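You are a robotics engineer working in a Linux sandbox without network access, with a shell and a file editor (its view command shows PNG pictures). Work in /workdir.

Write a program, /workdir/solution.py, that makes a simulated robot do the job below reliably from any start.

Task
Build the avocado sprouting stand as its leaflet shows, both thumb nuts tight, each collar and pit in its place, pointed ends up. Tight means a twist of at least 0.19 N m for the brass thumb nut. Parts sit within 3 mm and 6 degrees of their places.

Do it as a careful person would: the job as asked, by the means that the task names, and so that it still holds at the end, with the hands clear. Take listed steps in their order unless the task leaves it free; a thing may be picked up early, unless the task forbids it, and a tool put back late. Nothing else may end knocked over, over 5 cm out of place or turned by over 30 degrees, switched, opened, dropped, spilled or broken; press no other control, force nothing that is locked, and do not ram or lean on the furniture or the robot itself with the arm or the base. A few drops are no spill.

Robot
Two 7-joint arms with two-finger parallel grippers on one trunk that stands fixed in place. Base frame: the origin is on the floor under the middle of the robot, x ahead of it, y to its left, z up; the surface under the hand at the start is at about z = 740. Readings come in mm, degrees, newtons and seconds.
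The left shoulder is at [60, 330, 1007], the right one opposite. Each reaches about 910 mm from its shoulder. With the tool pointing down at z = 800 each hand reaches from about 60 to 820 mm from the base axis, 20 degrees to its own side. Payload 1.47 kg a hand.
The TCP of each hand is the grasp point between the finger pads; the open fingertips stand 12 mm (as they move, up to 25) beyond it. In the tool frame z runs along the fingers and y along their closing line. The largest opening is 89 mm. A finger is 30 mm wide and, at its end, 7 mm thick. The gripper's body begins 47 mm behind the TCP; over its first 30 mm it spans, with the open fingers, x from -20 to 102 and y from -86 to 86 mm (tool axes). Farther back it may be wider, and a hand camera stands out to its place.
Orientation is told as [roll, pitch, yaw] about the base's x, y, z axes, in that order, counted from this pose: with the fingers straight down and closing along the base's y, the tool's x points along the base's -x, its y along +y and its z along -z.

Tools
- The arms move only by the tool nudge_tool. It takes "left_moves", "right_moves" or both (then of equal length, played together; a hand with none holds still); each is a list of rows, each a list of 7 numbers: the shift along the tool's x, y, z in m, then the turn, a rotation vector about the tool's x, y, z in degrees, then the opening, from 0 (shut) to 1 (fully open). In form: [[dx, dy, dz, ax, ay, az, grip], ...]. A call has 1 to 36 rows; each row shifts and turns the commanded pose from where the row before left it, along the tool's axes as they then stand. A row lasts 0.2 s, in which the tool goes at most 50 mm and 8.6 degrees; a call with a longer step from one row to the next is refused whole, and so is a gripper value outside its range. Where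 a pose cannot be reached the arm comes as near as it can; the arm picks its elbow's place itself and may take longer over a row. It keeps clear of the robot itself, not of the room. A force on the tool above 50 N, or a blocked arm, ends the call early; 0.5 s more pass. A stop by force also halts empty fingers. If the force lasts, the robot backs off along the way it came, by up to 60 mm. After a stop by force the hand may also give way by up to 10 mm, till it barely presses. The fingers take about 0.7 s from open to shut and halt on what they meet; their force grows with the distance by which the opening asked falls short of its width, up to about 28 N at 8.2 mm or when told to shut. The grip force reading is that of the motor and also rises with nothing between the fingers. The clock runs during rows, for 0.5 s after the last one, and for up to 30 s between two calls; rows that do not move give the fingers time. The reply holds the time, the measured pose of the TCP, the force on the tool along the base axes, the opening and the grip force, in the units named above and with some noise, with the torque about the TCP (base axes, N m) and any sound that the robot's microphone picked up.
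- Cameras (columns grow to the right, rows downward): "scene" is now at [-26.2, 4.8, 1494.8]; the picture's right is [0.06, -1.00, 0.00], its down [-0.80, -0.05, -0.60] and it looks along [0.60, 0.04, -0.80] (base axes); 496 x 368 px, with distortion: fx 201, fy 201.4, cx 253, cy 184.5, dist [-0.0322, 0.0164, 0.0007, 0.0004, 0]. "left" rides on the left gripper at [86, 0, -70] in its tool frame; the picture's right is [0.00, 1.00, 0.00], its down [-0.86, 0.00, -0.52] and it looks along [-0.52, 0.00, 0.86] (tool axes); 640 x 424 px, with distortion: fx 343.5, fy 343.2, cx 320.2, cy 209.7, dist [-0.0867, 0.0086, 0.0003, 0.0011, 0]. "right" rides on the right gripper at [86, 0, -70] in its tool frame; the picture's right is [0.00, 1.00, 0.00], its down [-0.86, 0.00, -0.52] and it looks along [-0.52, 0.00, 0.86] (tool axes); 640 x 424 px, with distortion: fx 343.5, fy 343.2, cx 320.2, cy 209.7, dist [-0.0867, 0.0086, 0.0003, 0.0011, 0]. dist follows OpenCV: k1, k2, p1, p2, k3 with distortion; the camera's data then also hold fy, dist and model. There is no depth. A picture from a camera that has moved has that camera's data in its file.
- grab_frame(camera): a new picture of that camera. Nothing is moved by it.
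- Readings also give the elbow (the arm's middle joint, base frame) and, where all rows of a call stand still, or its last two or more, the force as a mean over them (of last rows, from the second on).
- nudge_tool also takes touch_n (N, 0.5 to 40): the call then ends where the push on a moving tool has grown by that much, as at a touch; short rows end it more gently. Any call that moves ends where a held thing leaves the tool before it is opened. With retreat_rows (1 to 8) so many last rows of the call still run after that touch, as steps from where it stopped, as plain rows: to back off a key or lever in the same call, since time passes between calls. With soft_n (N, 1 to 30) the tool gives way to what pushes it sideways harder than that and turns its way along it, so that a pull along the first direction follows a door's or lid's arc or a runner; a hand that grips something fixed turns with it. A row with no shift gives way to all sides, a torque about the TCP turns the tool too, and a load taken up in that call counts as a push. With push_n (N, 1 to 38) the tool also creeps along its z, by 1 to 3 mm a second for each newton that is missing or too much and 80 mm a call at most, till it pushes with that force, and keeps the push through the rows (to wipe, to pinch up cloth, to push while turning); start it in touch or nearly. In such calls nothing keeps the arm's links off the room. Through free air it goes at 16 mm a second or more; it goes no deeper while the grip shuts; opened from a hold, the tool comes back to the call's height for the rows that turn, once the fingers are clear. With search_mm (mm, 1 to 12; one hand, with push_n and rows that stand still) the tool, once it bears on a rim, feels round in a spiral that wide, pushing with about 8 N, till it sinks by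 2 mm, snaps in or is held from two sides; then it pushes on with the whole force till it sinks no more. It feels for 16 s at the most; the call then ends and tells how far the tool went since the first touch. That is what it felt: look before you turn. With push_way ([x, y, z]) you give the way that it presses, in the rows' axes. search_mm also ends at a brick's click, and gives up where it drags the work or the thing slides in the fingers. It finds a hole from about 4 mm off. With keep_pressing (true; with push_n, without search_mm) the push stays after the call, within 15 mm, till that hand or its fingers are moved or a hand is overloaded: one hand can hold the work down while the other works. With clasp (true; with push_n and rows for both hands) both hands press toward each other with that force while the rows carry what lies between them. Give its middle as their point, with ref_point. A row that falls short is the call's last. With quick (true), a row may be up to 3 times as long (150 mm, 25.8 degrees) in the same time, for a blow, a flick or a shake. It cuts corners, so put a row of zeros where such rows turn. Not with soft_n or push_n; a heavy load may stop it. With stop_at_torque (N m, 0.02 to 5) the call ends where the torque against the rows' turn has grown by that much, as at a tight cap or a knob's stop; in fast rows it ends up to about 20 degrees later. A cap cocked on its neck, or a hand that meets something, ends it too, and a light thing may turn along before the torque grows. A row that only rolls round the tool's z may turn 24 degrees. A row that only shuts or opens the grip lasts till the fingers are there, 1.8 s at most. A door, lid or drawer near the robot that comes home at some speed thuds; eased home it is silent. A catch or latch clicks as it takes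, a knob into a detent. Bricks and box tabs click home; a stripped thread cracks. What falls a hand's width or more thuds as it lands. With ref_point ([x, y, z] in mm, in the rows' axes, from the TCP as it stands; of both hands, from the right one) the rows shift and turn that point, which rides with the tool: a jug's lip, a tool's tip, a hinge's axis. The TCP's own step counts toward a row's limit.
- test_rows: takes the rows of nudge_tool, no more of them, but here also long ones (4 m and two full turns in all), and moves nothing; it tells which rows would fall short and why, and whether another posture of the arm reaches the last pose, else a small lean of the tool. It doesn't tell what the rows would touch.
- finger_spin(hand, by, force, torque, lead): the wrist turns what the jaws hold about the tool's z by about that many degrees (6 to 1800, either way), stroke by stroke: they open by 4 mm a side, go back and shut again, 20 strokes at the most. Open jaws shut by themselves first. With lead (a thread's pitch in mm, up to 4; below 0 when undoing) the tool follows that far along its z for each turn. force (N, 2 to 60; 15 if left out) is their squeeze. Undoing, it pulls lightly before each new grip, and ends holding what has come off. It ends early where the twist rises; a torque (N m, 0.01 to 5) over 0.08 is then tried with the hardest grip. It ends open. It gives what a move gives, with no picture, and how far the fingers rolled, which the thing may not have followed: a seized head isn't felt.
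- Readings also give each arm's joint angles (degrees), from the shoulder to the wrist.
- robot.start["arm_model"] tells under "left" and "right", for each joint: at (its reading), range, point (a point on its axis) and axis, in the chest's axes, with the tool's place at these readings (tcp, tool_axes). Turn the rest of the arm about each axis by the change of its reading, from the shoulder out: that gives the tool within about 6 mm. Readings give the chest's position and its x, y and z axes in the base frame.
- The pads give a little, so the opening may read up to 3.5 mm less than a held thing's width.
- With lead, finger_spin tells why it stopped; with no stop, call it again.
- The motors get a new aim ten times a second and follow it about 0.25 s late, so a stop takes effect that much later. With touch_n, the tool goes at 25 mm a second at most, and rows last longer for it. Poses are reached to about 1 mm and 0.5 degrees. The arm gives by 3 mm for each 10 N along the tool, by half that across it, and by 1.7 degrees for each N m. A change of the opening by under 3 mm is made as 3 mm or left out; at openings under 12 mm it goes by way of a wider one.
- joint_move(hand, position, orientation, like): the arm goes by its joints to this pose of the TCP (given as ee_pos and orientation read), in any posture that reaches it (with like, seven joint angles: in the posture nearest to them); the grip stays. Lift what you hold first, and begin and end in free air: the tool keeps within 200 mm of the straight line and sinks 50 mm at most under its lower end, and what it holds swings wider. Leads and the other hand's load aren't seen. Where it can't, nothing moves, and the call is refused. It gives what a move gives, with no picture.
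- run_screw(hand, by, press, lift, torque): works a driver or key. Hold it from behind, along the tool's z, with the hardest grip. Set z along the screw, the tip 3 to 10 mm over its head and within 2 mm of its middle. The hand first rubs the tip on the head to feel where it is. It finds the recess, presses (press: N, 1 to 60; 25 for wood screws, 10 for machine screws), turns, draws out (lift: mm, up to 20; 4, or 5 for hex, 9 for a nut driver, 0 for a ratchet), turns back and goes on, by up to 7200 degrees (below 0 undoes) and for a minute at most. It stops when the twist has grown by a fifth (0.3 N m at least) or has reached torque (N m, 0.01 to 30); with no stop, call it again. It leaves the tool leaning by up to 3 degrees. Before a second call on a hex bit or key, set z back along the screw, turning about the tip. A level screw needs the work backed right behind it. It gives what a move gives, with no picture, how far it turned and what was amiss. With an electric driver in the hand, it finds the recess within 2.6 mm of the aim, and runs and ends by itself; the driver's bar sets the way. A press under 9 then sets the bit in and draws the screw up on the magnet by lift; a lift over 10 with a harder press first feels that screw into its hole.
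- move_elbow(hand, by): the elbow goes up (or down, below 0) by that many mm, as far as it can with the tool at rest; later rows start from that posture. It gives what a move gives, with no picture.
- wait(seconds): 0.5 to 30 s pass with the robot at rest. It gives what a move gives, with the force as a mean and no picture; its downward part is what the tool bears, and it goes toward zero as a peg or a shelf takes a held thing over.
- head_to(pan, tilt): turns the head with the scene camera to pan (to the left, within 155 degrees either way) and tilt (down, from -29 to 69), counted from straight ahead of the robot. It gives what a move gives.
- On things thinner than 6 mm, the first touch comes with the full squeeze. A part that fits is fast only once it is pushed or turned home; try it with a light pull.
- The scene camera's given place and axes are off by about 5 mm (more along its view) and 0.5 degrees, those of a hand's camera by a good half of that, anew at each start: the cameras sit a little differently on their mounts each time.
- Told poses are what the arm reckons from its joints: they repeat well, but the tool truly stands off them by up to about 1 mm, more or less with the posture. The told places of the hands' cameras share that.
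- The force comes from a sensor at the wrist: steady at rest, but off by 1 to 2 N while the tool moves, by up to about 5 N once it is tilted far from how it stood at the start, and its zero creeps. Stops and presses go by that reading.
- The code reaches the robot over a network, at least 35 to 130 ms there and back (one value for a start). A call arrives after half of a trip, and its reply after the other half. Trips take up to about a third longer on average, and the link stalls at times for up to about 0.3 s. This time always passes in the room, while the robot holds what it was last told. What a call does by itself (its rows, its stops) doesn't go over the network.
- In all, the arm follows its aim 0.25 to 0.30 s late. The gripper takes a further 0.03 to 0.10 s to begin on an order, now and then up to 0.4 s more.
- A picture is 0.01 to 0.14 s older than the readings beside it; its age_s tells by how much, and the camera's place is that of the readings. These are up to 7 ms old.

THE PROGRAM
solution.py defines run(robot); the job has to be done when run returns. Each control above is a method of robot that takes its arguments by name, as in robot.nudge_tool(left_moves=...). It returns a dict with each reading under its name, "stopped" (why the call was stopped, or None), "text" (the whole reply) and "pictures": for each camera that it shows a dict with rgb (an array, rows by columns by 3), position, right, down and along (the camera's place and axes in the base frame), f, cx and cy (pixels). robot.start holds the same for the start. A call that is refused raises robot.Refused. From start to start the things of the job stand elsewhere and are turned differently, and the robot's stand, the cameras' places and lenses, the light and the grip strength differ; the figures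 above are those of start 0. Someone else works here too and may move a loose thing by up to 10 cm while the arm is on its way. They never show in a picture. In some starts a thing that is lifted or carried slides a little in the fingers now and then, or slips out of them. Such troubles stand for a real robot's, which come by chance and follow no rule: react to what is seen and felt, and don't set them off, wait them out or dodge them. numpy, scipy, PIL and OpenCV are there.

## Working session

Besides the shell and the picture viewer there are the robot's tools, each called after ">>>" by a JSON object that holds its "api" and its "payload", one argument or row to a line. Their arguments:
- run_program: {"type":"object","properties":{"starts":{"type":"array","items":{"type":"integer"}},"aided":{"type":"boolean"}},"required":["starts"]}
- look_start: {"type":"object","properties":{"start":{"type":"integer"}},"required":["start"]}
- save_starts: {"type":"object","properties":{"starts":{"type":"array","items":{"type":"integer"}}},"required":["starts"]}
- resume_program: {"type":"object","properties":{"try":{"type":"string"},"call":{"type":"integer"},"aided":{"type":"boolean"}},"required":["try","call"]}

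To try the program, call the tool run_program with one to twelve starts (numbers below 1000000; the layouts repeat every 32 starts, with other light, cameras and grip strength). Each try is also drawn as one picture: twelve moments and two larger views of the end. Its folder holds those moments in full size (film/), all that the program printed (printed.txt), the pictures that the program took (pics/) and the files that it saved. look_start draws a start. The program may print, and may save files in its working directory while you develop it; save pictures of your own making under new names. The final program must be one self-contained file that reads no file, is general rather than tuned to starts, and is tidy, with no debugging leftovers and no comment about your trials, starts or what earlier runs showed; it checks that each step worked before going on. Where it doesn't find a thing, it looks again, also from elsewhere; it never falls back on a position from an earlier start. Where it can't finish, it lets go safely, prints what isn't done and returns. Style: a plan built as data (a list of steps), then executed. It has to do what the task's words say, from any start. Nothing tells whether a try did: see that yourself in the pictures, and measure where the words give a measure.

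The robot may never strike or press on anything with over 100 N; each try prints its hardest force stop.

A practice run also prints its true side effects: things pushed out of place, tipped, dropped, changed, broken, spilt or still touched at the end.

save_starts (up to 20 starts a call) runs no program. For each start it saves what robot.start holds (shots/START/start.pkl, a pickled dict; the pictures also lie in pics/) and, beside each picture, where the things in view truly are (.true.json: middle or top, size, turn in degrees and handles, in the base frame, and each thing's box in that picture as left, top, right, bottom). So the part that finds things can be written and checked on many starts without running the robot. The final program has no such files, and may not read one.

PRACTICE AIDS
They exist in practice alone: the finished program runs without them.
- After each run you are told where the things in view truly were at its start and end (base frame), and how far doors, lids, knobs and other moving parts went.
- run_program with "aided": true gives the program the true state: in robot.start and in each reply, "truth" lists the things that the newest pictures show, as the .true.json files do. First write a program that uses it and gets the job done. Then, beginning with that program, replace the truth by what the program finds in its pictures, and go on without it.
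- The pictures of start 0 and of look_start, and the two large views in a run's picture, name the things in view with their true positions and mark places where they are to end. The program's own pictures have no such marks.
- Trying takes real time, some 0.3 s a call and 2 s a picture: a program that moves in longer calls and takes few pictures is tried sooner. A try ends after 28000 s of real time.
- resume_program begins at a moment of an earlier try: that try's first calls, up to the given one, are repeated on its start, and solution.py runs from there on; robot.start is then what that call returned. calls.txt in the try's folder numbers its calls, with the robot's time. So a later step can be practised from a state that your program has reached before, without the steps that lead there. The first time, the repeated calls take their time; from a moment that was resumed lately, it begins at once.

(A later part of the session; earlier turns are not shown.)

```bash
cd /workdir && cat src/40_finding.py src/50_hand.py
```

```text
# ---------------------------------------------------------------- finding things

BOARD_YAWS = np.arange(0, 180, 4)
CLEARLY = 1.65


def second(pair):
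    return pair[1]


def best_of(fits, least):
    """A list with the best pose, if its merit is enough."""
    return [pose for pose, merit in sorted(fits, key=second)[-1:] if merit > least]


class Views:
    """A set of pictures, laid out over a stretch of the table to find things in."""

    CELL = 3.0

    def __init__(self, pictures, xs=(250, 1010), ys=(-600, 660), screens=()):
        self.pictures, self.screens = pictures, screens
        self.masks = [picture.clear.copy() for picture in pictures]
        self.spots = np.stack(np.meshgrid(np.arange(*xs, self.CELL), np.arange(*ys, self.CELL), indexing="ij"), -1)
        self.allowed = np.ones(self.spots.shape[:2], bool)

    def table_top(self):
        """The corners of the table's top: the widest grey stretch in view, with the corners that things cut off from it."""
        total, weight = self.level("table", TABLE)
        labels, _ = ndimage.label(ndimage.binary_opening(total > 0.6 * weight + 0.1, iterations=4))
        sizes = np.bincount(labels[labels > 0], minlength=2)
        if sizes.max() < 1000:
            raise Trouble("the table's top is not in view")
        span = ndimage.find_objects(labels)[sizes.argmax() - 1]
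        return cv2.convexHull(self.spots[span][labels[span] > 0].astype(np.float32))[:, 0]

    def clutter(self):
        """The spots on the table where something stands that has not been hidden as known."""
        total, weight = self.level("table", TABLE)
        return self.spots[ndimage.binary_opening(self.allowed & (weight > 0.9) & (total < 0.3 * weight), iterations=5)]

    def keep_within(self, corners, margin):
        along = unit(np.roll(corners, -1, 0) - corners)
        apart = self.spots[:, :, None] - corners
        self.allowed &= (along[:, 0] * apart[..., 1] - along[:, 1] * apart[..., 0]).min(2) > margin

    def keep_off(self, pose, xs, ys):
        x, y, _ = moved(inverse(pose), np.dstack([self.spots, np.full(self.spots.shape[:2], TABLE)])).transpose(2, 0, 1)
        self.allowed &= (x < xs[0]) | (x > xs[1]) | (y < ys[0]) | (y > ys[1])

    def hide(self, pieces):
        """Leave out what these pieces cover."""
        for picture, mask in zip(self.pictures, self.masks):
            mask[picture.cover(pieces, 2)] = 0

    def level(self, layer, z):
        """A layer's mean over the pictures as if all lay at height z, and where it is seen at all."""
        points = np.dstack([self.spots, np.full(self.spots.shape[:2], z)])
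        total, count = np.zeros((2,) + points.shape[:2], np.float32)
        for picture, mask in zip(self.pictures, self.masks):
            pixels = picture.pixels(points)
            seen = picture.sample(mask, pixels)
            total += seen * picture.sample(picture.layer(layer), pixels)
            count += seen
        weight = np.minimum(count, 2)
        return total / np.maximum(count, 1e-3) * weight, weight

    def fill(self, level, halves, yaw, band):
        """At each spot the layer's mean within a disc or rectangle there, or else in a band around it."""
        halves = np.atleast_1d(halves)
        steps = np.arange(-int(np.linalg.norm(halves + 10) / self.CELL), int(np.linalg.norm(halves + 10) / self.CELL) + 1)
        q = np.abs(np.dstack(np.meshgrid(steps, steps, indexing="ij")) * self.CELL @ rotation((0, 0, yaw))[:2, :2])
        beyond = np.linalg.norm(q, axis=2) - halves[0] if len(halves) == 1 else (q - halves).max(2)
        kernel = ((beyond > 3) & (beyond < 10) if band else beyond < -2).astype(np.float32)
        total, weight = (cv2.filter2D(part, -1, kernel / kernel.sum(), borderType=cv2.BORDER_CONSTANT) for part in level)
        return (total + 0.1 * band) / (weight + 0.2)

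    def guesses(self, layer, slices, foot, count, yaws=(0,)):
        """The likeliest places of a thing with these level cuts that rests at this height, each as (score, pose)."""
        levels = [self.level(layer, foot + z) for z, _ in slices]
        scores = np.array([np.min([self.fill(level, halves, yaw, False) for level, (_, halves) in zip(levels, slices)], 0)
                           - self.fill(levels[-1], slices[-1][1], yaw, True) for yaw in yaws])
        best, turn = scores.max(0) * self.allowed, scores.argmax(0)
        found = []
        while len(found) < count and best.max() > 0.15:
            at = np.unravel_index(best.argmax(), best.shape)
            found.append((float(best[at]), flat(*self.spots[at], foot, yaws[turn[at]])))
            best[np.linalg.norm(self.spots - self.spots[at], axis=2) < max(1.6 * np.min(slices[0][1]), 0.5 * np.max(slices[0][1]))] = 0
        return found

    def mean(self, layer, points):
        """A layer's mean at each point over the pictures that show it."""
        pixels = [picture.pixels(points) for picture in self.pictures]
        seen = np.array([p.sample(mask, at) for p, mask, at in zip(self.pictures, self.masks, pixels)])
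        values = np.array([p.sample(p.layer(layer), at) for p, at in zip(self.pictures, pixels)])
        return (seen * values).sum(0) / (seen.sum(0) + 0.2)

    def unscreened(self, edge_sets, picture, pose):
        """A thing's edges, but for those that other things screen from the camera."""
        points = moved(pose, np.vstack([edges.points for edges in edge_sets]))
        sight = (points + np.arange(8, 260, 5.0)[:, None, None] * unit(picture.eye - points)).reshape(-1, 3)
        x, y, z = np.ascontiguousarray(sight.T)
        free = np.ones(len(sight), bool)
        for thing in self.screens:
            for solid, (low, high) in zip(thing.kind.solids, thing.bounds()):
                near = (x > low[0] - 2) & (x < high[0] + 2) & (y > low[1] - 2) & (y < high[1] + 2) & (z < high[2] + 2)
                if near.any():
                    free[near] &= solid.distances(sight[near], thing.pose) > 2
        free = free.reshape(-1, max(len(points), 1)).all(0)[:len(points)]
        ends = np.cumsum([len(edges.points) for edges in edge_sets])
        return [edges.where(keep) for edges, keep in zip(edge_sets, np.split(free, ends))]

    def fitting(self, kind, edges_of, pose, spread):
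        """A fit of a thing near a pose, in the nearest pictures that show it; spread is in the robot's axes."""
        middle = moved(pose, (0, 0, kind.middle))

        def place(x):
            trial = frame(middle) @ offset(x) @ frame(-middle) @ pose
            return trial if kind.sides else frame(trial[:3, 3], swing(pose[:3, 2], trial[:3, 2]) @ pose[:3, :3])

        showing = [i for i, p in enumerate(self.pictures) if p.sample(p.clear, p.pixels(moved(pose, kind.cloud))).mean() > 0.1]
        showing = sorted(showing or [0], key=lambda i: np.linalg.norm(self.pictures[i].eye - middle))[:5]
        return Fit([self.pictures[i] for i in showing], lambda picture, at: self.unscreened(edges_of(picture, at), picture, at),
                   place, spread, [self.masks[i] for i in showing])

    def fit(self, kind, pose, spread=(10, 10, 0.3, 0.01, 0.01, 10), reaches=(8, 4, 2)):
        """Fit a thing's outline near a pose. Gives the pose and the share of edges that agree."""
        fit = self.fitting(kind, kind.outline, pose, spread).follow(reaches)
        return fit.pose, fit.agreement

    def measure(self, kind, pose, spread):
        """Like fit, but finely, by all of the thing's edges."""
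        fit = self.fitting(kind, kind.all_edges, pose, spread).pin_down()
        return fit.pose, fit.agreement

    def study(self, kind, pose, spread):
        """First fit, then measure. Gives the pose and its merit, which is high if the thing is there."""
        rough, by_colour = self.fit(kind, pose, spread, (12, 6, 3, 2))
        pose, by_edges = self.measure(kind, rough if by_colour > 0.3 else pose, np.minimum(spread, 1.5))
        return pose, by_edges + (by_colour if by_colour > 0.12 else 0.0)

    def as_supposed(self, kind, pose):
        """Study a thing with its height and lean as supposed, unless it clearly looks otherwise."""
        tight, free = (self.study(kind, kind.settled(pose), spread) for spread in ((3, 3, 0.02, 0.02, 0.02, 4), (5, 5, 6, 8, 8, 8)))
        return free if free[1] > tight[1] + 0.1 and np.vstack(kind.shape(free[0]))[:, 2].min() > TABLE - 3 else tight

    def find(self, kind, foot=TABLE, count=1, yaws=(0,), least=0.24, **fitting):
        """The poses of up to so many upright things of a kind, as far as their outlines bear them out."""
        fits = []
        for score, guess in self.guesses(kind.layer, kind.slices, foot, count + 3, yaws):
            turns = (0, 30, 60) if kind.sides == 4 else (0,)
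            pose, agreement = max((self.fit(kind, guess @ flat(0, 0, 0, yaw), **fitting) for yaw in turns), key=second)
            fits.append((pose, score * math.sqrt(agreement)))
        found = []
        for pose, merit in sorted(fits, key=second, reverse=True):
            if merit > least and all(gap(pose, other) > kind.width - 4 for other in found):
                found.append(pose)
        return found[:count]

    def facing(self, kind, pose):
        """A board's pose, turned end for end if its stake hole lies on the other side."""

        def contrast(trial):
            hole, around = (self.mean("dark", moved(trial, ring(radius, kind.height, STAKE_SPOT, 12))) for radius in (2, 6.5))
            return np.abs(hole - np.median(around)).mean()

        return max((pose, pose @ flat(0, 0, 0, 180)), key=contrast)

    def find_leaflet(self):
        return self.find(LEAFLET, yaws=np.arange(-110, -69, 2), spread=(30, 30, 0.3, 0.01, 0.01, 10), reaches=(24, 12, 6, 3), least=0.1)

    def leaflets_beside(self, pose):
        """The leaflets of other kits that stand in a row with this one, as far as their near edges show."""
        found, along = [], np.arange(260.0, 800.0, 5)
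        for side in (-1, 1):
            points = np.stack(np.meshgrid(side * along, [0.0], np.arange(20.0, 100.0, 10), indexing="ij"), -1)[:, 0]
            paper = ndimage.minimum_filter1d(self.mean("paper", moved(pose @ LEAFLET_FACE, points)).mean(1), 9)
            if paper.max() > 0.4:
                found.append(pose @ frame((side * (along[np.argmax(paper > 0.4)] - 30 + 210), 0, 0)))
        return found

    def find_base(self):
        return [self.facing(BASE, pose) for pose in self.find(BASE, yaws=BOARD_YAWS, spread=(10, 10, 1, 0.01, 0.01, 10))]

    def find_rail(self):
        """The rail may lie aslant on other things."""
        fits = [self.fit(RAIL, guess @ frame(turn=rotation((roll, 0, 0))), (10, 10, 10, 10, 10, 10), (12, 6, 3, 2))
                for _, guess in self.guesses(RAIL.layer, RAIL.slices, TABLE + 10, 2, BOARD_YAWS) for roll in (0, -20, 20)]
        return [self.facing(RAIL, pose) for pose in best_of(fits, 0.4)]

    def find_rack(self):
        """The rack is told by the pits and the stake that stand in it."""
        pits = self.find(PITS["bare"], TABLE + RACK_SEATS["bare"][2], 3)
        guesses = [flat(*pit[:2, 3], TABLE, heading(other[:3, 3] - pit[:3, 3])) @ frame((-RACK_SEATS["bare"][0], 0, 0))
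                   for pit in pits for other in pits if 50 < gap(pit, other) < 70]
        fits = [self.fit(RACK, guess) for guess in guesses]
        for _, guess in () if best_of(fits, 0.3) else self.guesses(RACK.layer, RACK.slices, TABLE, 3, BOARD_YAWS):
            pose, agreement = self.fit(RACK, guess, reaches=(16, 8, 4, 2))
            ways = pose, pose @ flat(0, 0, 0, 180)
            fits.append((max(ways, key=lambda way: self.fit(STAKE, way @ frame(RACK_SEATS["stake"]))[1]), agreement))
        return best_of(fits, 0.3)

    def lying_poses(self, kind, foot=TABLE):
        """Where a part may be lying on its side, each as (pose, merit); a pit's shoot and root tell which way it points."""
        pit = kind.layer == "pit"
        halves = 16 if pit else (np.ptp(kind.pieces[0][0][:, 2]) / 2, max(kind.width / 2, 4.5))
        fits = []
        for score, guess in self.guesses(kind.layer, [(kind.width / 2, halves)], foot, 3, (0,) if pit else BOARD_YAWS):
            yaws = range(0, 360, 45) if pit else (0, 180)
            if len(kind.solids) > 3:
                belly = moved(guess, (0, 0, PIT_BELLY))
                root, stem = (np.linspace(*np.sort(solid.corners[[0, -1], 2]), 12)[2:, None] - PIT_BELLY for solid in kind.solids[3:5])
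                yaws = [max(range(0, 360, 3), key=lambda yaw: 2 * self.mean("stem", belly + stem * compass(yaw)).sum()
                            + self.mean("root", belly + root * compass(yaw)).sum())]
            pose, agreement = max((self.fit(kind, guess @ flat(0, 0, 0, yaw) @ kind.rest(1), (10, 10, 3, 8, 8, 8)) for yaw in yaws), key=second)
            fits.append((pose, score * agreement))
        return fits

    def which_way(self, kind, pose):
        """How much better a part's ends look at this pose than they would if it were reversed."""
        ends = moved(pose, [ring(2, z, count=6) for z in (0, kind.height)])
        if kind is NUT:
            up = [(picture.eye - ends[0, 0]) @ pose[:3, 2] > 0 for picture in self.pictures]
            holes = [np.mean(p.sample(p.layer("black"), p.pixels(ends[int(top)]))) for p, top in zip(self.pictures, up)]
            return float(np.mean([(0.3 - hole) * (1 if top else -1) for hole, top in zip(holes, up)]))
        return self.open_end(pose) if kind is VASE else 0.0

    def open_end(self, pose):
        """How much a vase's mouth looks paler and its foot as dark as its middle, where one sees through one wall and two."""
        votes, disc = [], np.vstack([ring(radius, 0, count=12) for radius in (4, 9, 14)])
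        for picture, mask in zip(self.pictures, self.masks):
            for z, sign in ((0, 1), (VASE_HEIGHT, -1)):
                pixels = picture.pixels(moved(pose, [disc + z * UP, disc + VASE_HEIGHT / 2 * UP]))
                end, middle = np.median(picture.sample(picture.layer("tint"), pixels), axis=1)
                slant = abs(unit(picture.eye - moved(pose, z * UP)) @ pose[:3, 2])
                if 0.38 < slant < 0.88 and picture.sample(mask, pixels).min() > 0.5 and min(end, middle) > 0.055:
                    votes.append(sign * np.clip(end / middle - 0.85, -0.15, 0.15))
        return float(sum(votes))

    def resting_poses(self, kind, foot):
        """How a part may have come to rest on a level."""
        if kind is RAIL:
            return self.find_rail() if foot == TABLE else []
        return best_of(self.lying_poses(kind, foot), 0.1) + (self.find(kind, foot, least=0.15) if kind.stands or kind is POST else [])

    def leaning_stake(self, base):
        """The stake as it may lean in the rail's hole with its tip on the base, as (pose, merit)."""
        depth = RAIL_TOP - RAIL_THICKNESS / 2 - BASE_HEIGHT
        hole = base @ frame((*STAKE_SPOT, BASE_HEIGHT + depth))
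        poses = [hole @ flat(0, 0, 0, yaw) @ frame(turn=rotation((0, 10, 0))) @ frame((0, 0, -depth - 1)) for yaw in range(0, 360, 30)]
        return max((self.study(STAKE, pose, (1, 1, 0.3, 8, 8, 8)) for pose in poses), key=second)

    def tumbled(self, kind, pose):
        """The pose that fits a pit best if it is turned every way about its belly."""
        belly = frame(moved(pose, (0, 0, PIT_BELLY)))
        ways = [flat(0, 0, 0, yaw) @ frame(turn=rotation((0, lean, 0))) for lean in (30, 70, 110, 150) for yaw in range(0, 360, 60)]
        return max((self.fit(kind, belly @ way @ frame((0, 0, -PIT_BELLY)), (3, 3, 3, 12, 12, 12)) for way in ways), key=second)[0]

    def likeliest(self, kind, poses):
        """The pose near one of these, or near its reverse, that the pictures bear out best, with its merit."""
        fits = [(np.eye(4), 0.0)]
        for pose in poses:
            ways = [pose] if kind is RAIL or tilt(pose) < 45 < kind.height else [pose, kind.reversed(pose)]
            if len(ways) == 2 and tilt(pose) < 45:
                ways[1] = shifted(ways[1], (kind.height - 2 * kind.middle) * UP)
            ways = [self.study(kind, way, (3, 3, 0.3, 0.3, 0.3, 4)) for way in ways]
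            fits.append(self.as_supposed(kind, max(ways, key=lambda way: way[1] + self.which_way(kind, way[0]))[0]))
        pose, merit = max(fits, key=second)
        if kind.layer == "pit" and 0.6 < merit < CLEARLY:
            fits.append(self.as_supposed(kind, self.tumbled(kind, pose)))
        if kind.height < 30 and merit > 0.6 and kind is not RAIL and abs(wrap(tilt(pose), 90)) > 2:
            ways = [self.study(kind, way, (2, 2, 2, 3, 3, 3)) for way in (pose, kind.reversed(pose))]
            return max(ways, key=lambda way: way[1] + self.which_way(kind, way[0]))
        return max(fits, key=second)
# ---------------------------------------------------------------- one arm


class Hand:
    """An arm with its gripper and camera."""

    def __init__(self, link, name, side):
        self.link, self.name, self.side = link, name, side
        self.shoulder = np.array([60.0, 330.0 * side, 1007.0])
        self.mount = np.zeros(9)
        self.rest = frame((412, 330 * side, 1046), tool_turn(180, 31))
        self.parking = frame((340, 470 * side, 1070), tool_turn(180 + 20 * side, 15))
        self.seats = []
        self.aim = self.pose
        self.asked = FULL_OPENING
        self.part = None
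        self.hold = None
        self.first_sight = None
        self.origin = None
        self.strained = False
        self.way_out = None

    def reading(self, name):
        return self.link.reply[f"{self.name}_{name}"]

    @property
    def told(self):
        turn = Rotation.from_euler("xyz", self.reading("orientation"), degrees=True).as_matrix()
        return frame(self.reading("ee_pos"), turn @ TOOL_DOWN)

    @property
    def pose(self):
        return shifted(self.told, self.mount[6:])

    @property
    def opening(self):
        return float(self.reading("gripper_width"))

    @property
    def force(self):
        return np.array(self.reading("ft_force"), float)

    @property
    def joints(self):
        return np.array(self.reading("joint angles"), float)

    def pad(self):
        """The middle between the pads in the tool's frame, with y across them and z as far down as may be."""
        down = unit(-self.pose[2, :3] * (1, 0, 1))
        return frame((0, 0, finger_reach(self.opening) - 10), np.array([np.cross((0, 1, 0), down), (0, 1, 0), down]).T)

    def cramped(self):
        """Whether the elbow has wandered so far that a joint may run out of travel."""
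        sideways = abs(np.prod(np.sin(np.radians(self.joints[1:3]))))
        return self.strained or sideways > 0.45 or bool((np.abs(self.joints[[0, 2, 4]]) > (100, 100, 60)).any())

    def wrist(self, tool):
        flange = tool[:3, 3] - WRIST_BACK * tool[:3, 2]
        inward = unit((self.shoulder - flange) * (1, 1, 0))
        lean = tool[:3, 2] - UP
        return flange + WRIST_ASIDE * (inward - lean * (inward @ tool[:3, 2]) / max(1 - tool[2, 2], 0.1))

    def forearm(self, tool):
        """The wrist's pose, with x along the forearm as flat as that may lie."""
        wrist = self.wrist(tool)
        way = self.shoulder + 130 * UP - wrist
        return flat(*wrist, heading(way)) @ frame(turn=swing((1, 0, 0), (np.linalg.norm(way[:2]), 0, way[2])))

    def spare_reach(self, tool):
        return ARM_SPAN - float(np.linalg.norm(self.wrist(tool) - self.shoulder))

    def bearing(self, tool):
        return heading(tool[:3, 3] - WRIST_BACK * tool[:3, 2] - self.shoulder)

    def twist(self, tool):
        """About where the last joint stands at this pose; it ends near 175 degrees either way."""
        return wrap(tool_angles(tool[:3, :3])[0] - self.bearing(tool) - 180)

    def within_reach(self, tool, spare=8.0):
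        """The pose, drawn toward the shoulder as far as the arm's length demands."""
        for _ in range(4):
            lack = spare - self.spare_reach(tool)
            if lack <= 0.2:
                break
            tool = shifted(tool, 1.05 * lack * unit((self.shoulder - self.wrist(tool)) * (1, 1, 0)))
        return tool

    def clear_of_shoulder(self, tool):
        outward = (tool[:3, 3] - WRIST_BACK * tool[:3, 2] - self.shoulder) * (1, 1, 0)
        return shifted(tool, max(0.0, 240 - np.linalg.norm(outward)) * unit(outward))

    def leg(self, start, end, stride):
        """Like line, but drawn in wherever the wrist would swing out of the arm's reach."""
        spare = min(15.0, self.spare_reach(start), self.spare_reach(end))
        return [self.within_reach(pose, spare) for pose in self.line(start, end, stride)]

    def through(self, corners, stride=42.0):
        legs = [self.leg(a, b, stride) for a, b in zip(corners, corners[1:]) if np.abs(a - b).max() > 1e-3]
        return sum(legs, []) or corners[-1:]

    def climb(self, pose, height, spare, inward=0.0):
        """Poses from this one up to a height: at first straight, then drawn in till the arm has so much reach to spare."""
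        rise = height - pose[2, 3]
        shares = np.linspace(0, 1, math.ceil(rise / 38) + 1)[1:]
        return [pose] + [self.within_reach(shifted(pose, (-inward * share ** 2, 0, rise * share)), 3 + (spare - 3) * share ** 2)
                         for share in shares]

    def line(self, start, end, stride=45.0, count=None):
        """Poses from start to end, turning the way that the last joint allows."""
        a, b = tool_angles(start[:3, :3]), tool_angles(end[:3, :3])
        around = self.twist(end) - self.twist(start) + wrap(self.bearing(end) - self.bearing(start))
        b[0] = a[0] + (wrap(b[0] - a[0]) if abs(wrap(b[0] - a[0])) < 20 else around)
        shift = end[:3, 3] - start[:3, 3]
        count = count or math.ceil(max(1, np.linalg.norm(shift) / stride, np.linalg.norm(b - a) / 8))
        return [frame(start[:3, 3] + shift * k, tool_turn(*(a + (b - a) * k))) for k in np.arange(1, count + 1) / count]

    def rows(self, path, start=None):
        rows, last = [], self.aim if start is None else start
        grip = float(np.clip(self.asked / FULL_OPENING, 0, 1))
        for pose in path:
            step = inverse(last) @ pose
            count = math.ceil(max(np.linalg.norm(step[:3, 3]) / 49, np.linalg.norm(rotation_vector(step[:3, :3])) / 8.5, 0.5))
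            for k in range(1, count + 1):
                nearer = pose if k == count else last @ frame(step[:3, 3] / (count - k + 1),
                                                              rotation(rotation_vector(step[:3, :3]) / (count - k + 1)))
                piece = inverse(last) @ nearer
                rows.append([*map(float, piece[:3, 3] / 1000), *map(float, rotation_vector(piece[:3, :3])), grip])
                last, step = nearer, inverse(nearer) @ pose
        return rows

    def play(self, path, **options):
        """Send the tool through the poses. Gives why it was stopped, or None."""
        rows = self.rows(path)
        for first in range(0, len(rows), 36):
            stopped = self.link.call("nudge_tool", **{f"{self.name}_moves": rows[first:first + 36]}, **options)["stopped"]
            if stopped:
                break
        way = unit((path[-1] - [self.aim, *path][-2])[:3, 3]) * bool(stopped)
        reached = shifted(path[-1], way * (way @ (self.pose - path[-1])[:3, 3]))
        miss = as_six(inverse(reached) @ self.pose)
        near = np.linalg.norm(miss[:3]) < 5 and np.linalg.norm(miss[3:]) < 2
        self.aim = reached @ offset(0.4 * miss) if near else self.pose
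        return stopped

    def reset(self):
        """Go to the resting pose in a posture that leaves the wrist room to turn either way."""
        self.link.call("joint_move", hand=self.name, position=self.rest[:3, 3].tolist(), orientation=[0, 31, 180],
                       like=[0, -50, 0, 155, 0, 44, 0])
        self.aim, self.strained = self.pose, False

    def move(self, goal, stride=45.0, **options):
        return self.play(self.line(self.aim, goal, stride), **options)

    def set_opening(self, width):
        self.asked = float(np.clip(width, 0, FULL_OPENING))
        self.link.call("nudge_tool", **{f"{self.name}_moves": self.rows([self.aim] * 2)})

    def picture(self):
        data = self.link.robot.grab_frame(camera=self.name)["pictures"][self.name]
        picture = Picture(data, self.mount, self.told, self.opening)
        self.seats.append(as_six(inverse(self.told) @ picture.told))
        picture.told_tool = picture.told @ inverse(offset(np.median(self.seats, 0)))
        if self.part:
            self.part.pose = picture.tool @ self.hold
        return picture


class Link:
    """The robot, with its latest readings."""

    def __init__(self, robot):
        self.robot = robot
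        self.reply = robot.start

    def call(self, control, **arguments):
        try:
            self.reply = getattr(self.robot, control)(**arguments)
        except self.robot.Refused as refusal:
            raise Trouble(f"{control} was refused: {refusal}") from refusal
        return self.reply
```

```bash
cd /workdir && cat src/60_scene.py src/90_plan.py
```

```text
# ---------------------------------------------------------------- what stands where


class Thing:
    """Something on the table; a part has a goal in the base's frame once it is built in."""

    def __init__(self, kind, pose, doubtful=False):
        self.kind, self.pose = kind, pose
        self.goal = None
        self.doubtful, self.lost = doubtful, False
        self.bounded = None

    @property
    def movable(self):
        return self.goal is None and self.kind in STOCK and not self.lost

    def bounds(self):
        """The lowest and highest corner of a box around each of its solids."""
        if self.bounded is not self.pose:
            corners = [moved(self.pose, solid.corners) for solid in self.kind.solids]
            self.boxes, self.bounded = [(points.min(0), points.max(0)) for points in corners], self.pose
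        return self.boxes


class Scene:
    def __init__(self, places=()):
        self.places = places
        self.things = []
        self.shadows = []
        self.base = None
        self.table = None
        self.clutter = np.zeros((0, 2))
        self.slid = {kind: np.zeros(3) for kind in (BASE, RACK, HOLDER)}

    def add(self, kind, pose, doubtful=False):
        self.things.append(Thing(kind, pose, doubtful))
        return self.things[-1]

    def loose(self, kind):
        return [thing for thing in self.things if thing.kind is kind and thing.goal is None]

    def riders(self, board):
        """The things that are built into the base or stand in the rack or the posts' holder."""
        if board is self.base:
            return [thing for thing in self.things if thing.goal is not None]
        return [thing for thing in self.things if thing is not board and board.kind in (RACK, HOLDER)
                and board.kind.solids[0].distance(thing.pose[None, :3, 3], board.pose) < -2]

    def forget(self, part):
        """Drop a thing from the scene. With one that stands in the rack, the rack and all in it go: it may have been shifted.

        A part leaves a shadow, which the hands keep clear of till the part is found again or that spot has been looked at.
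        """
        loads = [[rack, *self.riders(rack)] for rack in self.loose(RACK)]
        for thing in next((load for load in loads if part in load), [part]):
            self.things.remove(thing)
            thing.lost = True
            if thing.kind in STOCK:
                self.shadows.append(thing)

    def carry(self, thing, pose):
        """Give a thing a new pose; all that rides on it goes along."""
        change = pose @ inverse(thing.pose)
        for rider in self.riders(thing):
            rider.pose = change @ rider.pose
        thing.pose = pose

    @contextlib.contextmanager
    def carried(self, board, pose):
        """The scene as it would be with a board at another pose."""
        poses = {thing: thing.pose for thing in self.things}
        self.carry(board, pose)
        try:
            yield
        finally:
            for thing, before in poses.items():
                thing.pose = before

    def boards(self, part):
        """The boards near a part that can be slid away from it."""
        near = self.distances(moved(part.pose, [(0, 0, part.kind.middle)]), part, 110.0)
        return [thing for thing, distance in near.items() if thing.kind in self.slid and -2 < distance < 110]

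    def astray(self, board, step=0.0):
        """By how much a board that is no part of the stand has been slid too far to be left there, after a further step."""
        return 0.0 if board is self.base else max(0.0, float(np.linalg.norm(self.slid[board.kind] + step)) - SHOVE - 1)

    @contextlib.contextmanager
    def filled(self, places):
        """The scene as it will be once these places are filled."""
        things, self.things = self.things, list(self.things)
        for place in places:
            for part in self.loose(place.kind)[:1]:
                self.things.remove(part)
            self.add(place.kind, self.base.pose @ place.goal).goal = place.goal
        try:
            yield
        finally:
            self.things = things

    def distances(self, points, without=None, within=25.0):
        """How far the points keep from each thing that is near them."""
        x, y, z = np.ascontiguousarray(points.T)
        least, most = points.min(0) - within, points.max(0) + within
        result = {}
        for thing in self.things + self.shadows:
            for solid, (low, high) in zip(thing.kind.solids, thing.bounds()) if thing is not without else ():
                if (high > least).all() and (low < most).all():
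                    near = ((z < high[2] + within) & (x > low[0] - within) & (x < high[0] + within)
                            & (y > low[1] - within) & (y < high[1] + within))
                    if near.any():
                        result[thing] = min(result.get(thing, within), solid.distance(points[near], thing.pose))
        return result

    def clearance(self, points, without=None):
        return min([points[:, 2].min() - TABLE, 25.0, *self.distances(points, without).values()])

    def headroom(self, forearm, without=None):
        """How far a forearm at this pose keeps from all things."""
        corners = moved(forearm, FOREARM.corners)
        least, most = corners.min(0) - 25, corners.max(0) + 25
        return min([25.0] + [FOREARM.distance(moved(thing.pose, thing.kind.cloud), forearm) for thing in self.things + self.shadows
                             if thing is not without and any((high > least).all() and (low < most).all() for low, high in thing.bounds())])

    def inland(self, points):
        """How far the points keep from the table's edge."""
        return min(cv2.pointPolygonTest(self.table, tuple(map(float, point[:2])), True) for point in points)

    def neighbours(self, poses, without):
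        """The loose parts near any of these poses, the nearest first."""
        near = self.distances(np.array([pose[:3, 3] + 30 * UP for pose in poses]), without, 130.0)
        return sorted((thing for thing, distance in near.items() if thing.movable and distance < 130), key=near.get)

    def views(self, pictures, subject, reach=150):
        """The pictures, for finding a thing near where it is known to be."""
        own = (BASE, RAIL) if subject is self.base else ()
        screens = [thing for thing in self.things if thing is not subject and gap(thing.pose, subject.pose) < 400
                   and not (thing.kind in own and thing.goal is not None)]
        return Views(pictures, *[(middle - reach, middle + reach) for middle in subject.pose[:2, 3]], screens)

    def built(self, kind):
        return [thing for thing in self.things if thing.kind is kind and thing.goal is not None]

    def kind_of(self, thing):
        """A thing's kind; the base with its rail on is seen and gripped as the stand."""
        return STAND if thing is self.base and self.built(RAIL) else thing.kind

    def occupant(self, place):
        return next((thing for thing in self.things if thing.goal is place.goal), None)

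    def search(self, views, kind, *supposed):
        """The likeliest pose of a part that may have fallen anywhere, also onto the stand or into it, as (pose, merit)."""
        if kind is STAKE and self.built(RAIL):
            pose, merit = views.leaning_stake(self.base.pose)
            if merit > kind.seen + 0.2:
                return pose, merit
        seats = [self.base.pose @ place.goal for place in self.places if place.kind.layer == kind.layer and not self.occupant(place)]
        for thing in self.things:
            misleading = thing.movable or thing.kind.layer == kind.layer or kind is STAKE
            if misleading and not any(thing.pose is pose for pose in supposed):
                views.hide(thing.kind.shape(thing.pose))
        self.keep_on_table(views)
        poses = [*supposed, *seats, *views.resting_poses(kind, TABLE)]
        views.keep_within(moved(self.base.pose, BASE.solids[0].corners[:4])[:, :2], -5)
        for level in (BASE_HEIGHT, RAIL_TOP)[:1 + len(self.built(RAIL))]:
            poses += views.resting_poses(kind, TABLE + level)
        near = [pose for pose in poses if any(gap(pose, other) < 40 for other in supposed)]
        pose, merit = views.likeliest(kind, near)
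        if merit > kind.seen + 0.4:
            return pose, merit
        return max((pose, merit), views.likeliest(kind, [far for far in poses if not any(far is other for other in near)]), key=second)

    def missing(self, kind):
        return STOCK.get(kind, 1) - sum(thing.kind is kind for thing in self.things)

    def incomplete(self):
        return any(self.missing(kind) > 0 for kind in STOCK)

    def chart(self, pictures):
        """The pictures, for finding things on the table's top in front of the leaflet."""
        views = Views(pictures)
        if self.base is None:
            self.table = views.table_top()
        self.keep_on_table(views)
        for pose in () if self.loose(LEAFLET) else views.find_leaflet():
            for leaflet in (pose, *views.leaflets_beside(pose)):
                self.add(LEAFLET, leaflet)
            self.keep_on_table(views)
        return views

    def keep_on_table(self, views):
        views.keep_within(self.table, -15)
        for leaflet in self.loose(LEAFLET):
            views.hide(LEAFLET.shape(leaflet.pose))
            views.keep_off(leaflet.pose, (-215, 215), (15, 400))

    def take_stock(self, pictures, mirages=None):
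        """Find all that is not known yet. Gives the new parts.

        A later search is told what has proved false. It also looks for parts that have fallen over,
        and supposes the rack to hold what it does not show clearly.
        """
        views, known = self.chart(pictures), len(self.things)
        for thing in self.things:
            if thing.kind is not REST:
                views.hide(thing.kind.shape(thing.pose))

        def note(kind, search):
            for pose in search(self.missing(kind)) if self.missing(kind) > 0 else ():
                if not any(other.kind is kind and gap(pose, other.pose) < 15 for other in mirages or ()):
                    self.add(kind, pose)
                    if kind is not RACK:
                        views.hide(kind.shape(pose))

        def in_rack(kind, seat):
            seats = [frame((*moved(rack.pose, RACK_SEATS[seat])[:2], TABLE + RACK_SEATS[seat][2])) for rack in self.loose(RACK)]
            fits = [Views(pictures).fit(kind, pose, (10, 10, 0.01, 0.01, 0.01, 10)) for pose in seats]
            return best_of(fits, 0.3) or (seats if mirages is not None else [])

        note(RAIL, lambda count: views.find_rail())
        note(POST, lambda count: views.find(POST, TABLE + HOLDER_FLOOR, count))
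        posts = [post.pose for post in self.loose(POST)]
        if len(posts) == 2 and gap(*posts) < 65:
            note(HOLDER, lambda count: [flat(*(posts[0] + posts[1])[:2, 3] / 2, TABLE, heading(posts[1][:3, 3] - posts[0][:3, 3]))])
        note(RACK, lambda count: views.find_rack())
        for name in ("bare", "sprouted"):
            note(PITS[name], lambda count: in_rack(PITS[name], name))
        note(STAKE, lambda count: in_rack(STAKE, "stake"))
        for rack in self.loose(RACK):
            views.hide(RACK.shape(rack.pose))
        note(PITS["leafy"], lambda count: best_of(views.lying_poses(PITS["leafy"]), 0.2))
        for kind in COLLARS.values():
            note(kind, lambda count: views.find(kind))
        note(NUT, lambda count: views.find(NUT, count=count))
        note(REST, lambda count: views.find(REST, yaws=BOARD_YAWS))
        note(VASE, lambda count: views.find(VASE, count=count))
        for kind in () if mirages is None else STOCK:
            note(kind, lambda count: best_of([self.search(self.chart(pictures), kind)], 0.6))
        for rest in self.loose(REST):
            views.hide(REST.shape(rest.pose))
        self.clutter = views.clutter()
        found = [thing for thing in self.things[known:] if thing.movable]
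        for part in found:
            part.doubtful = mirages is not None
        return found
# ---------------------------------------------------------------- the plan


class Place:
    """Where a part belongs, in the base's frame.

    depth: how far it goes down from where it can first meet a rim. push: the force that ends its way down.
    slack: how near to its seat it has to get. thread: how much further it is screwed. lean: how aslant it may look there.
    """

    def __init__(self, kind, spot, depth=0.0, push=0.0, slack=2.5, thread=0.0, lean=5.5):
        self.kind, self.goal, self.depth, self.push = kind, frame(spot), depth, push
        self.slack, self.thread, self.lean = slack, thread, lean


ENDS = {"NEW": -POST_X, "IN LEAF": POST_X}
LABELS = {"NEW": -VASE_X, "SPROUTED": 0.0, "IN LEAF": VASE_X}
PIT_PLACES = {f"the {name} pit": Place(kind, (x, 0, PIT_Z), lean=4.3) for (name, kind), x in zip(PITS.items(), LABELS.values())}
PARTS = {
    **{f"the post at the {end} end": Place(POST, (x, 0, BASE_HEIGHT - TENON), TENON, 10) for end, x in ENDS.items()},
    "the rail": Place(RAIL, (0, 0, RAIL_Z), POST_HEIGHT - POST_SHOULDER, 3),
    **{f"the thumb nut at the {end} end": Place(NUT, (x, 0, RAIL_TOP), 5, 4, thread=THREAD, lean=12) for end, x in ENDS.items()},
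    **{f"the vase at {label}": Place(VASE, (x, 0, VASE_Z), RAIL_TOP - VASE_Z, 5) for label, x in LABELS.items()},
    **{f"the {name} collar": Place(kind, (x, 0, COLLAR_Z), SPIGOT + 2, 5) for (name, kind), x in zip(COLLARS.items(), LABELS.values())},
    **PIT_PLACES,
    "the stake": Place(STAKE, (*STAKE_SPOT, STAKE_Z), RAIL_TOP - STAKE_Z, 3, slack=4),
}

PLAN = [
    ("finding the base and the parts", Builder.survey, ()),
    ("making room around the base", Builder.make_room, ()),
    *[(name, Builder.build_in, (place,)) for name, place in PARTS.items()],
    ("putting back what was slid aside", Builder.put_back, ()),
    *[(f"pressing on {name}", Builder.press_home, (place,)) for name, place in PARTS.items() if place.kind is NUT],
    ("the last check", Builder.check_all, (list(PIT_PLACES.values()),)),
]


def run(robot):
    builder = Builder(robot, list(PARTS.values()))
    pending = list(PLAN)
    try:
        while pending:
            _, action, arguments = pending[0]
            action(builder, *arguments)
            pending.pop(0)
        print("The stand is built.")
    except MISHAPS as trouble:
        print(f"Stopped because {trouble}. Not done: {', '.join(name for name, _, _ in pending)}.")
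    finally:
        with contextlib.suppress(*MISHAPS):
            builder.clear_off()
```

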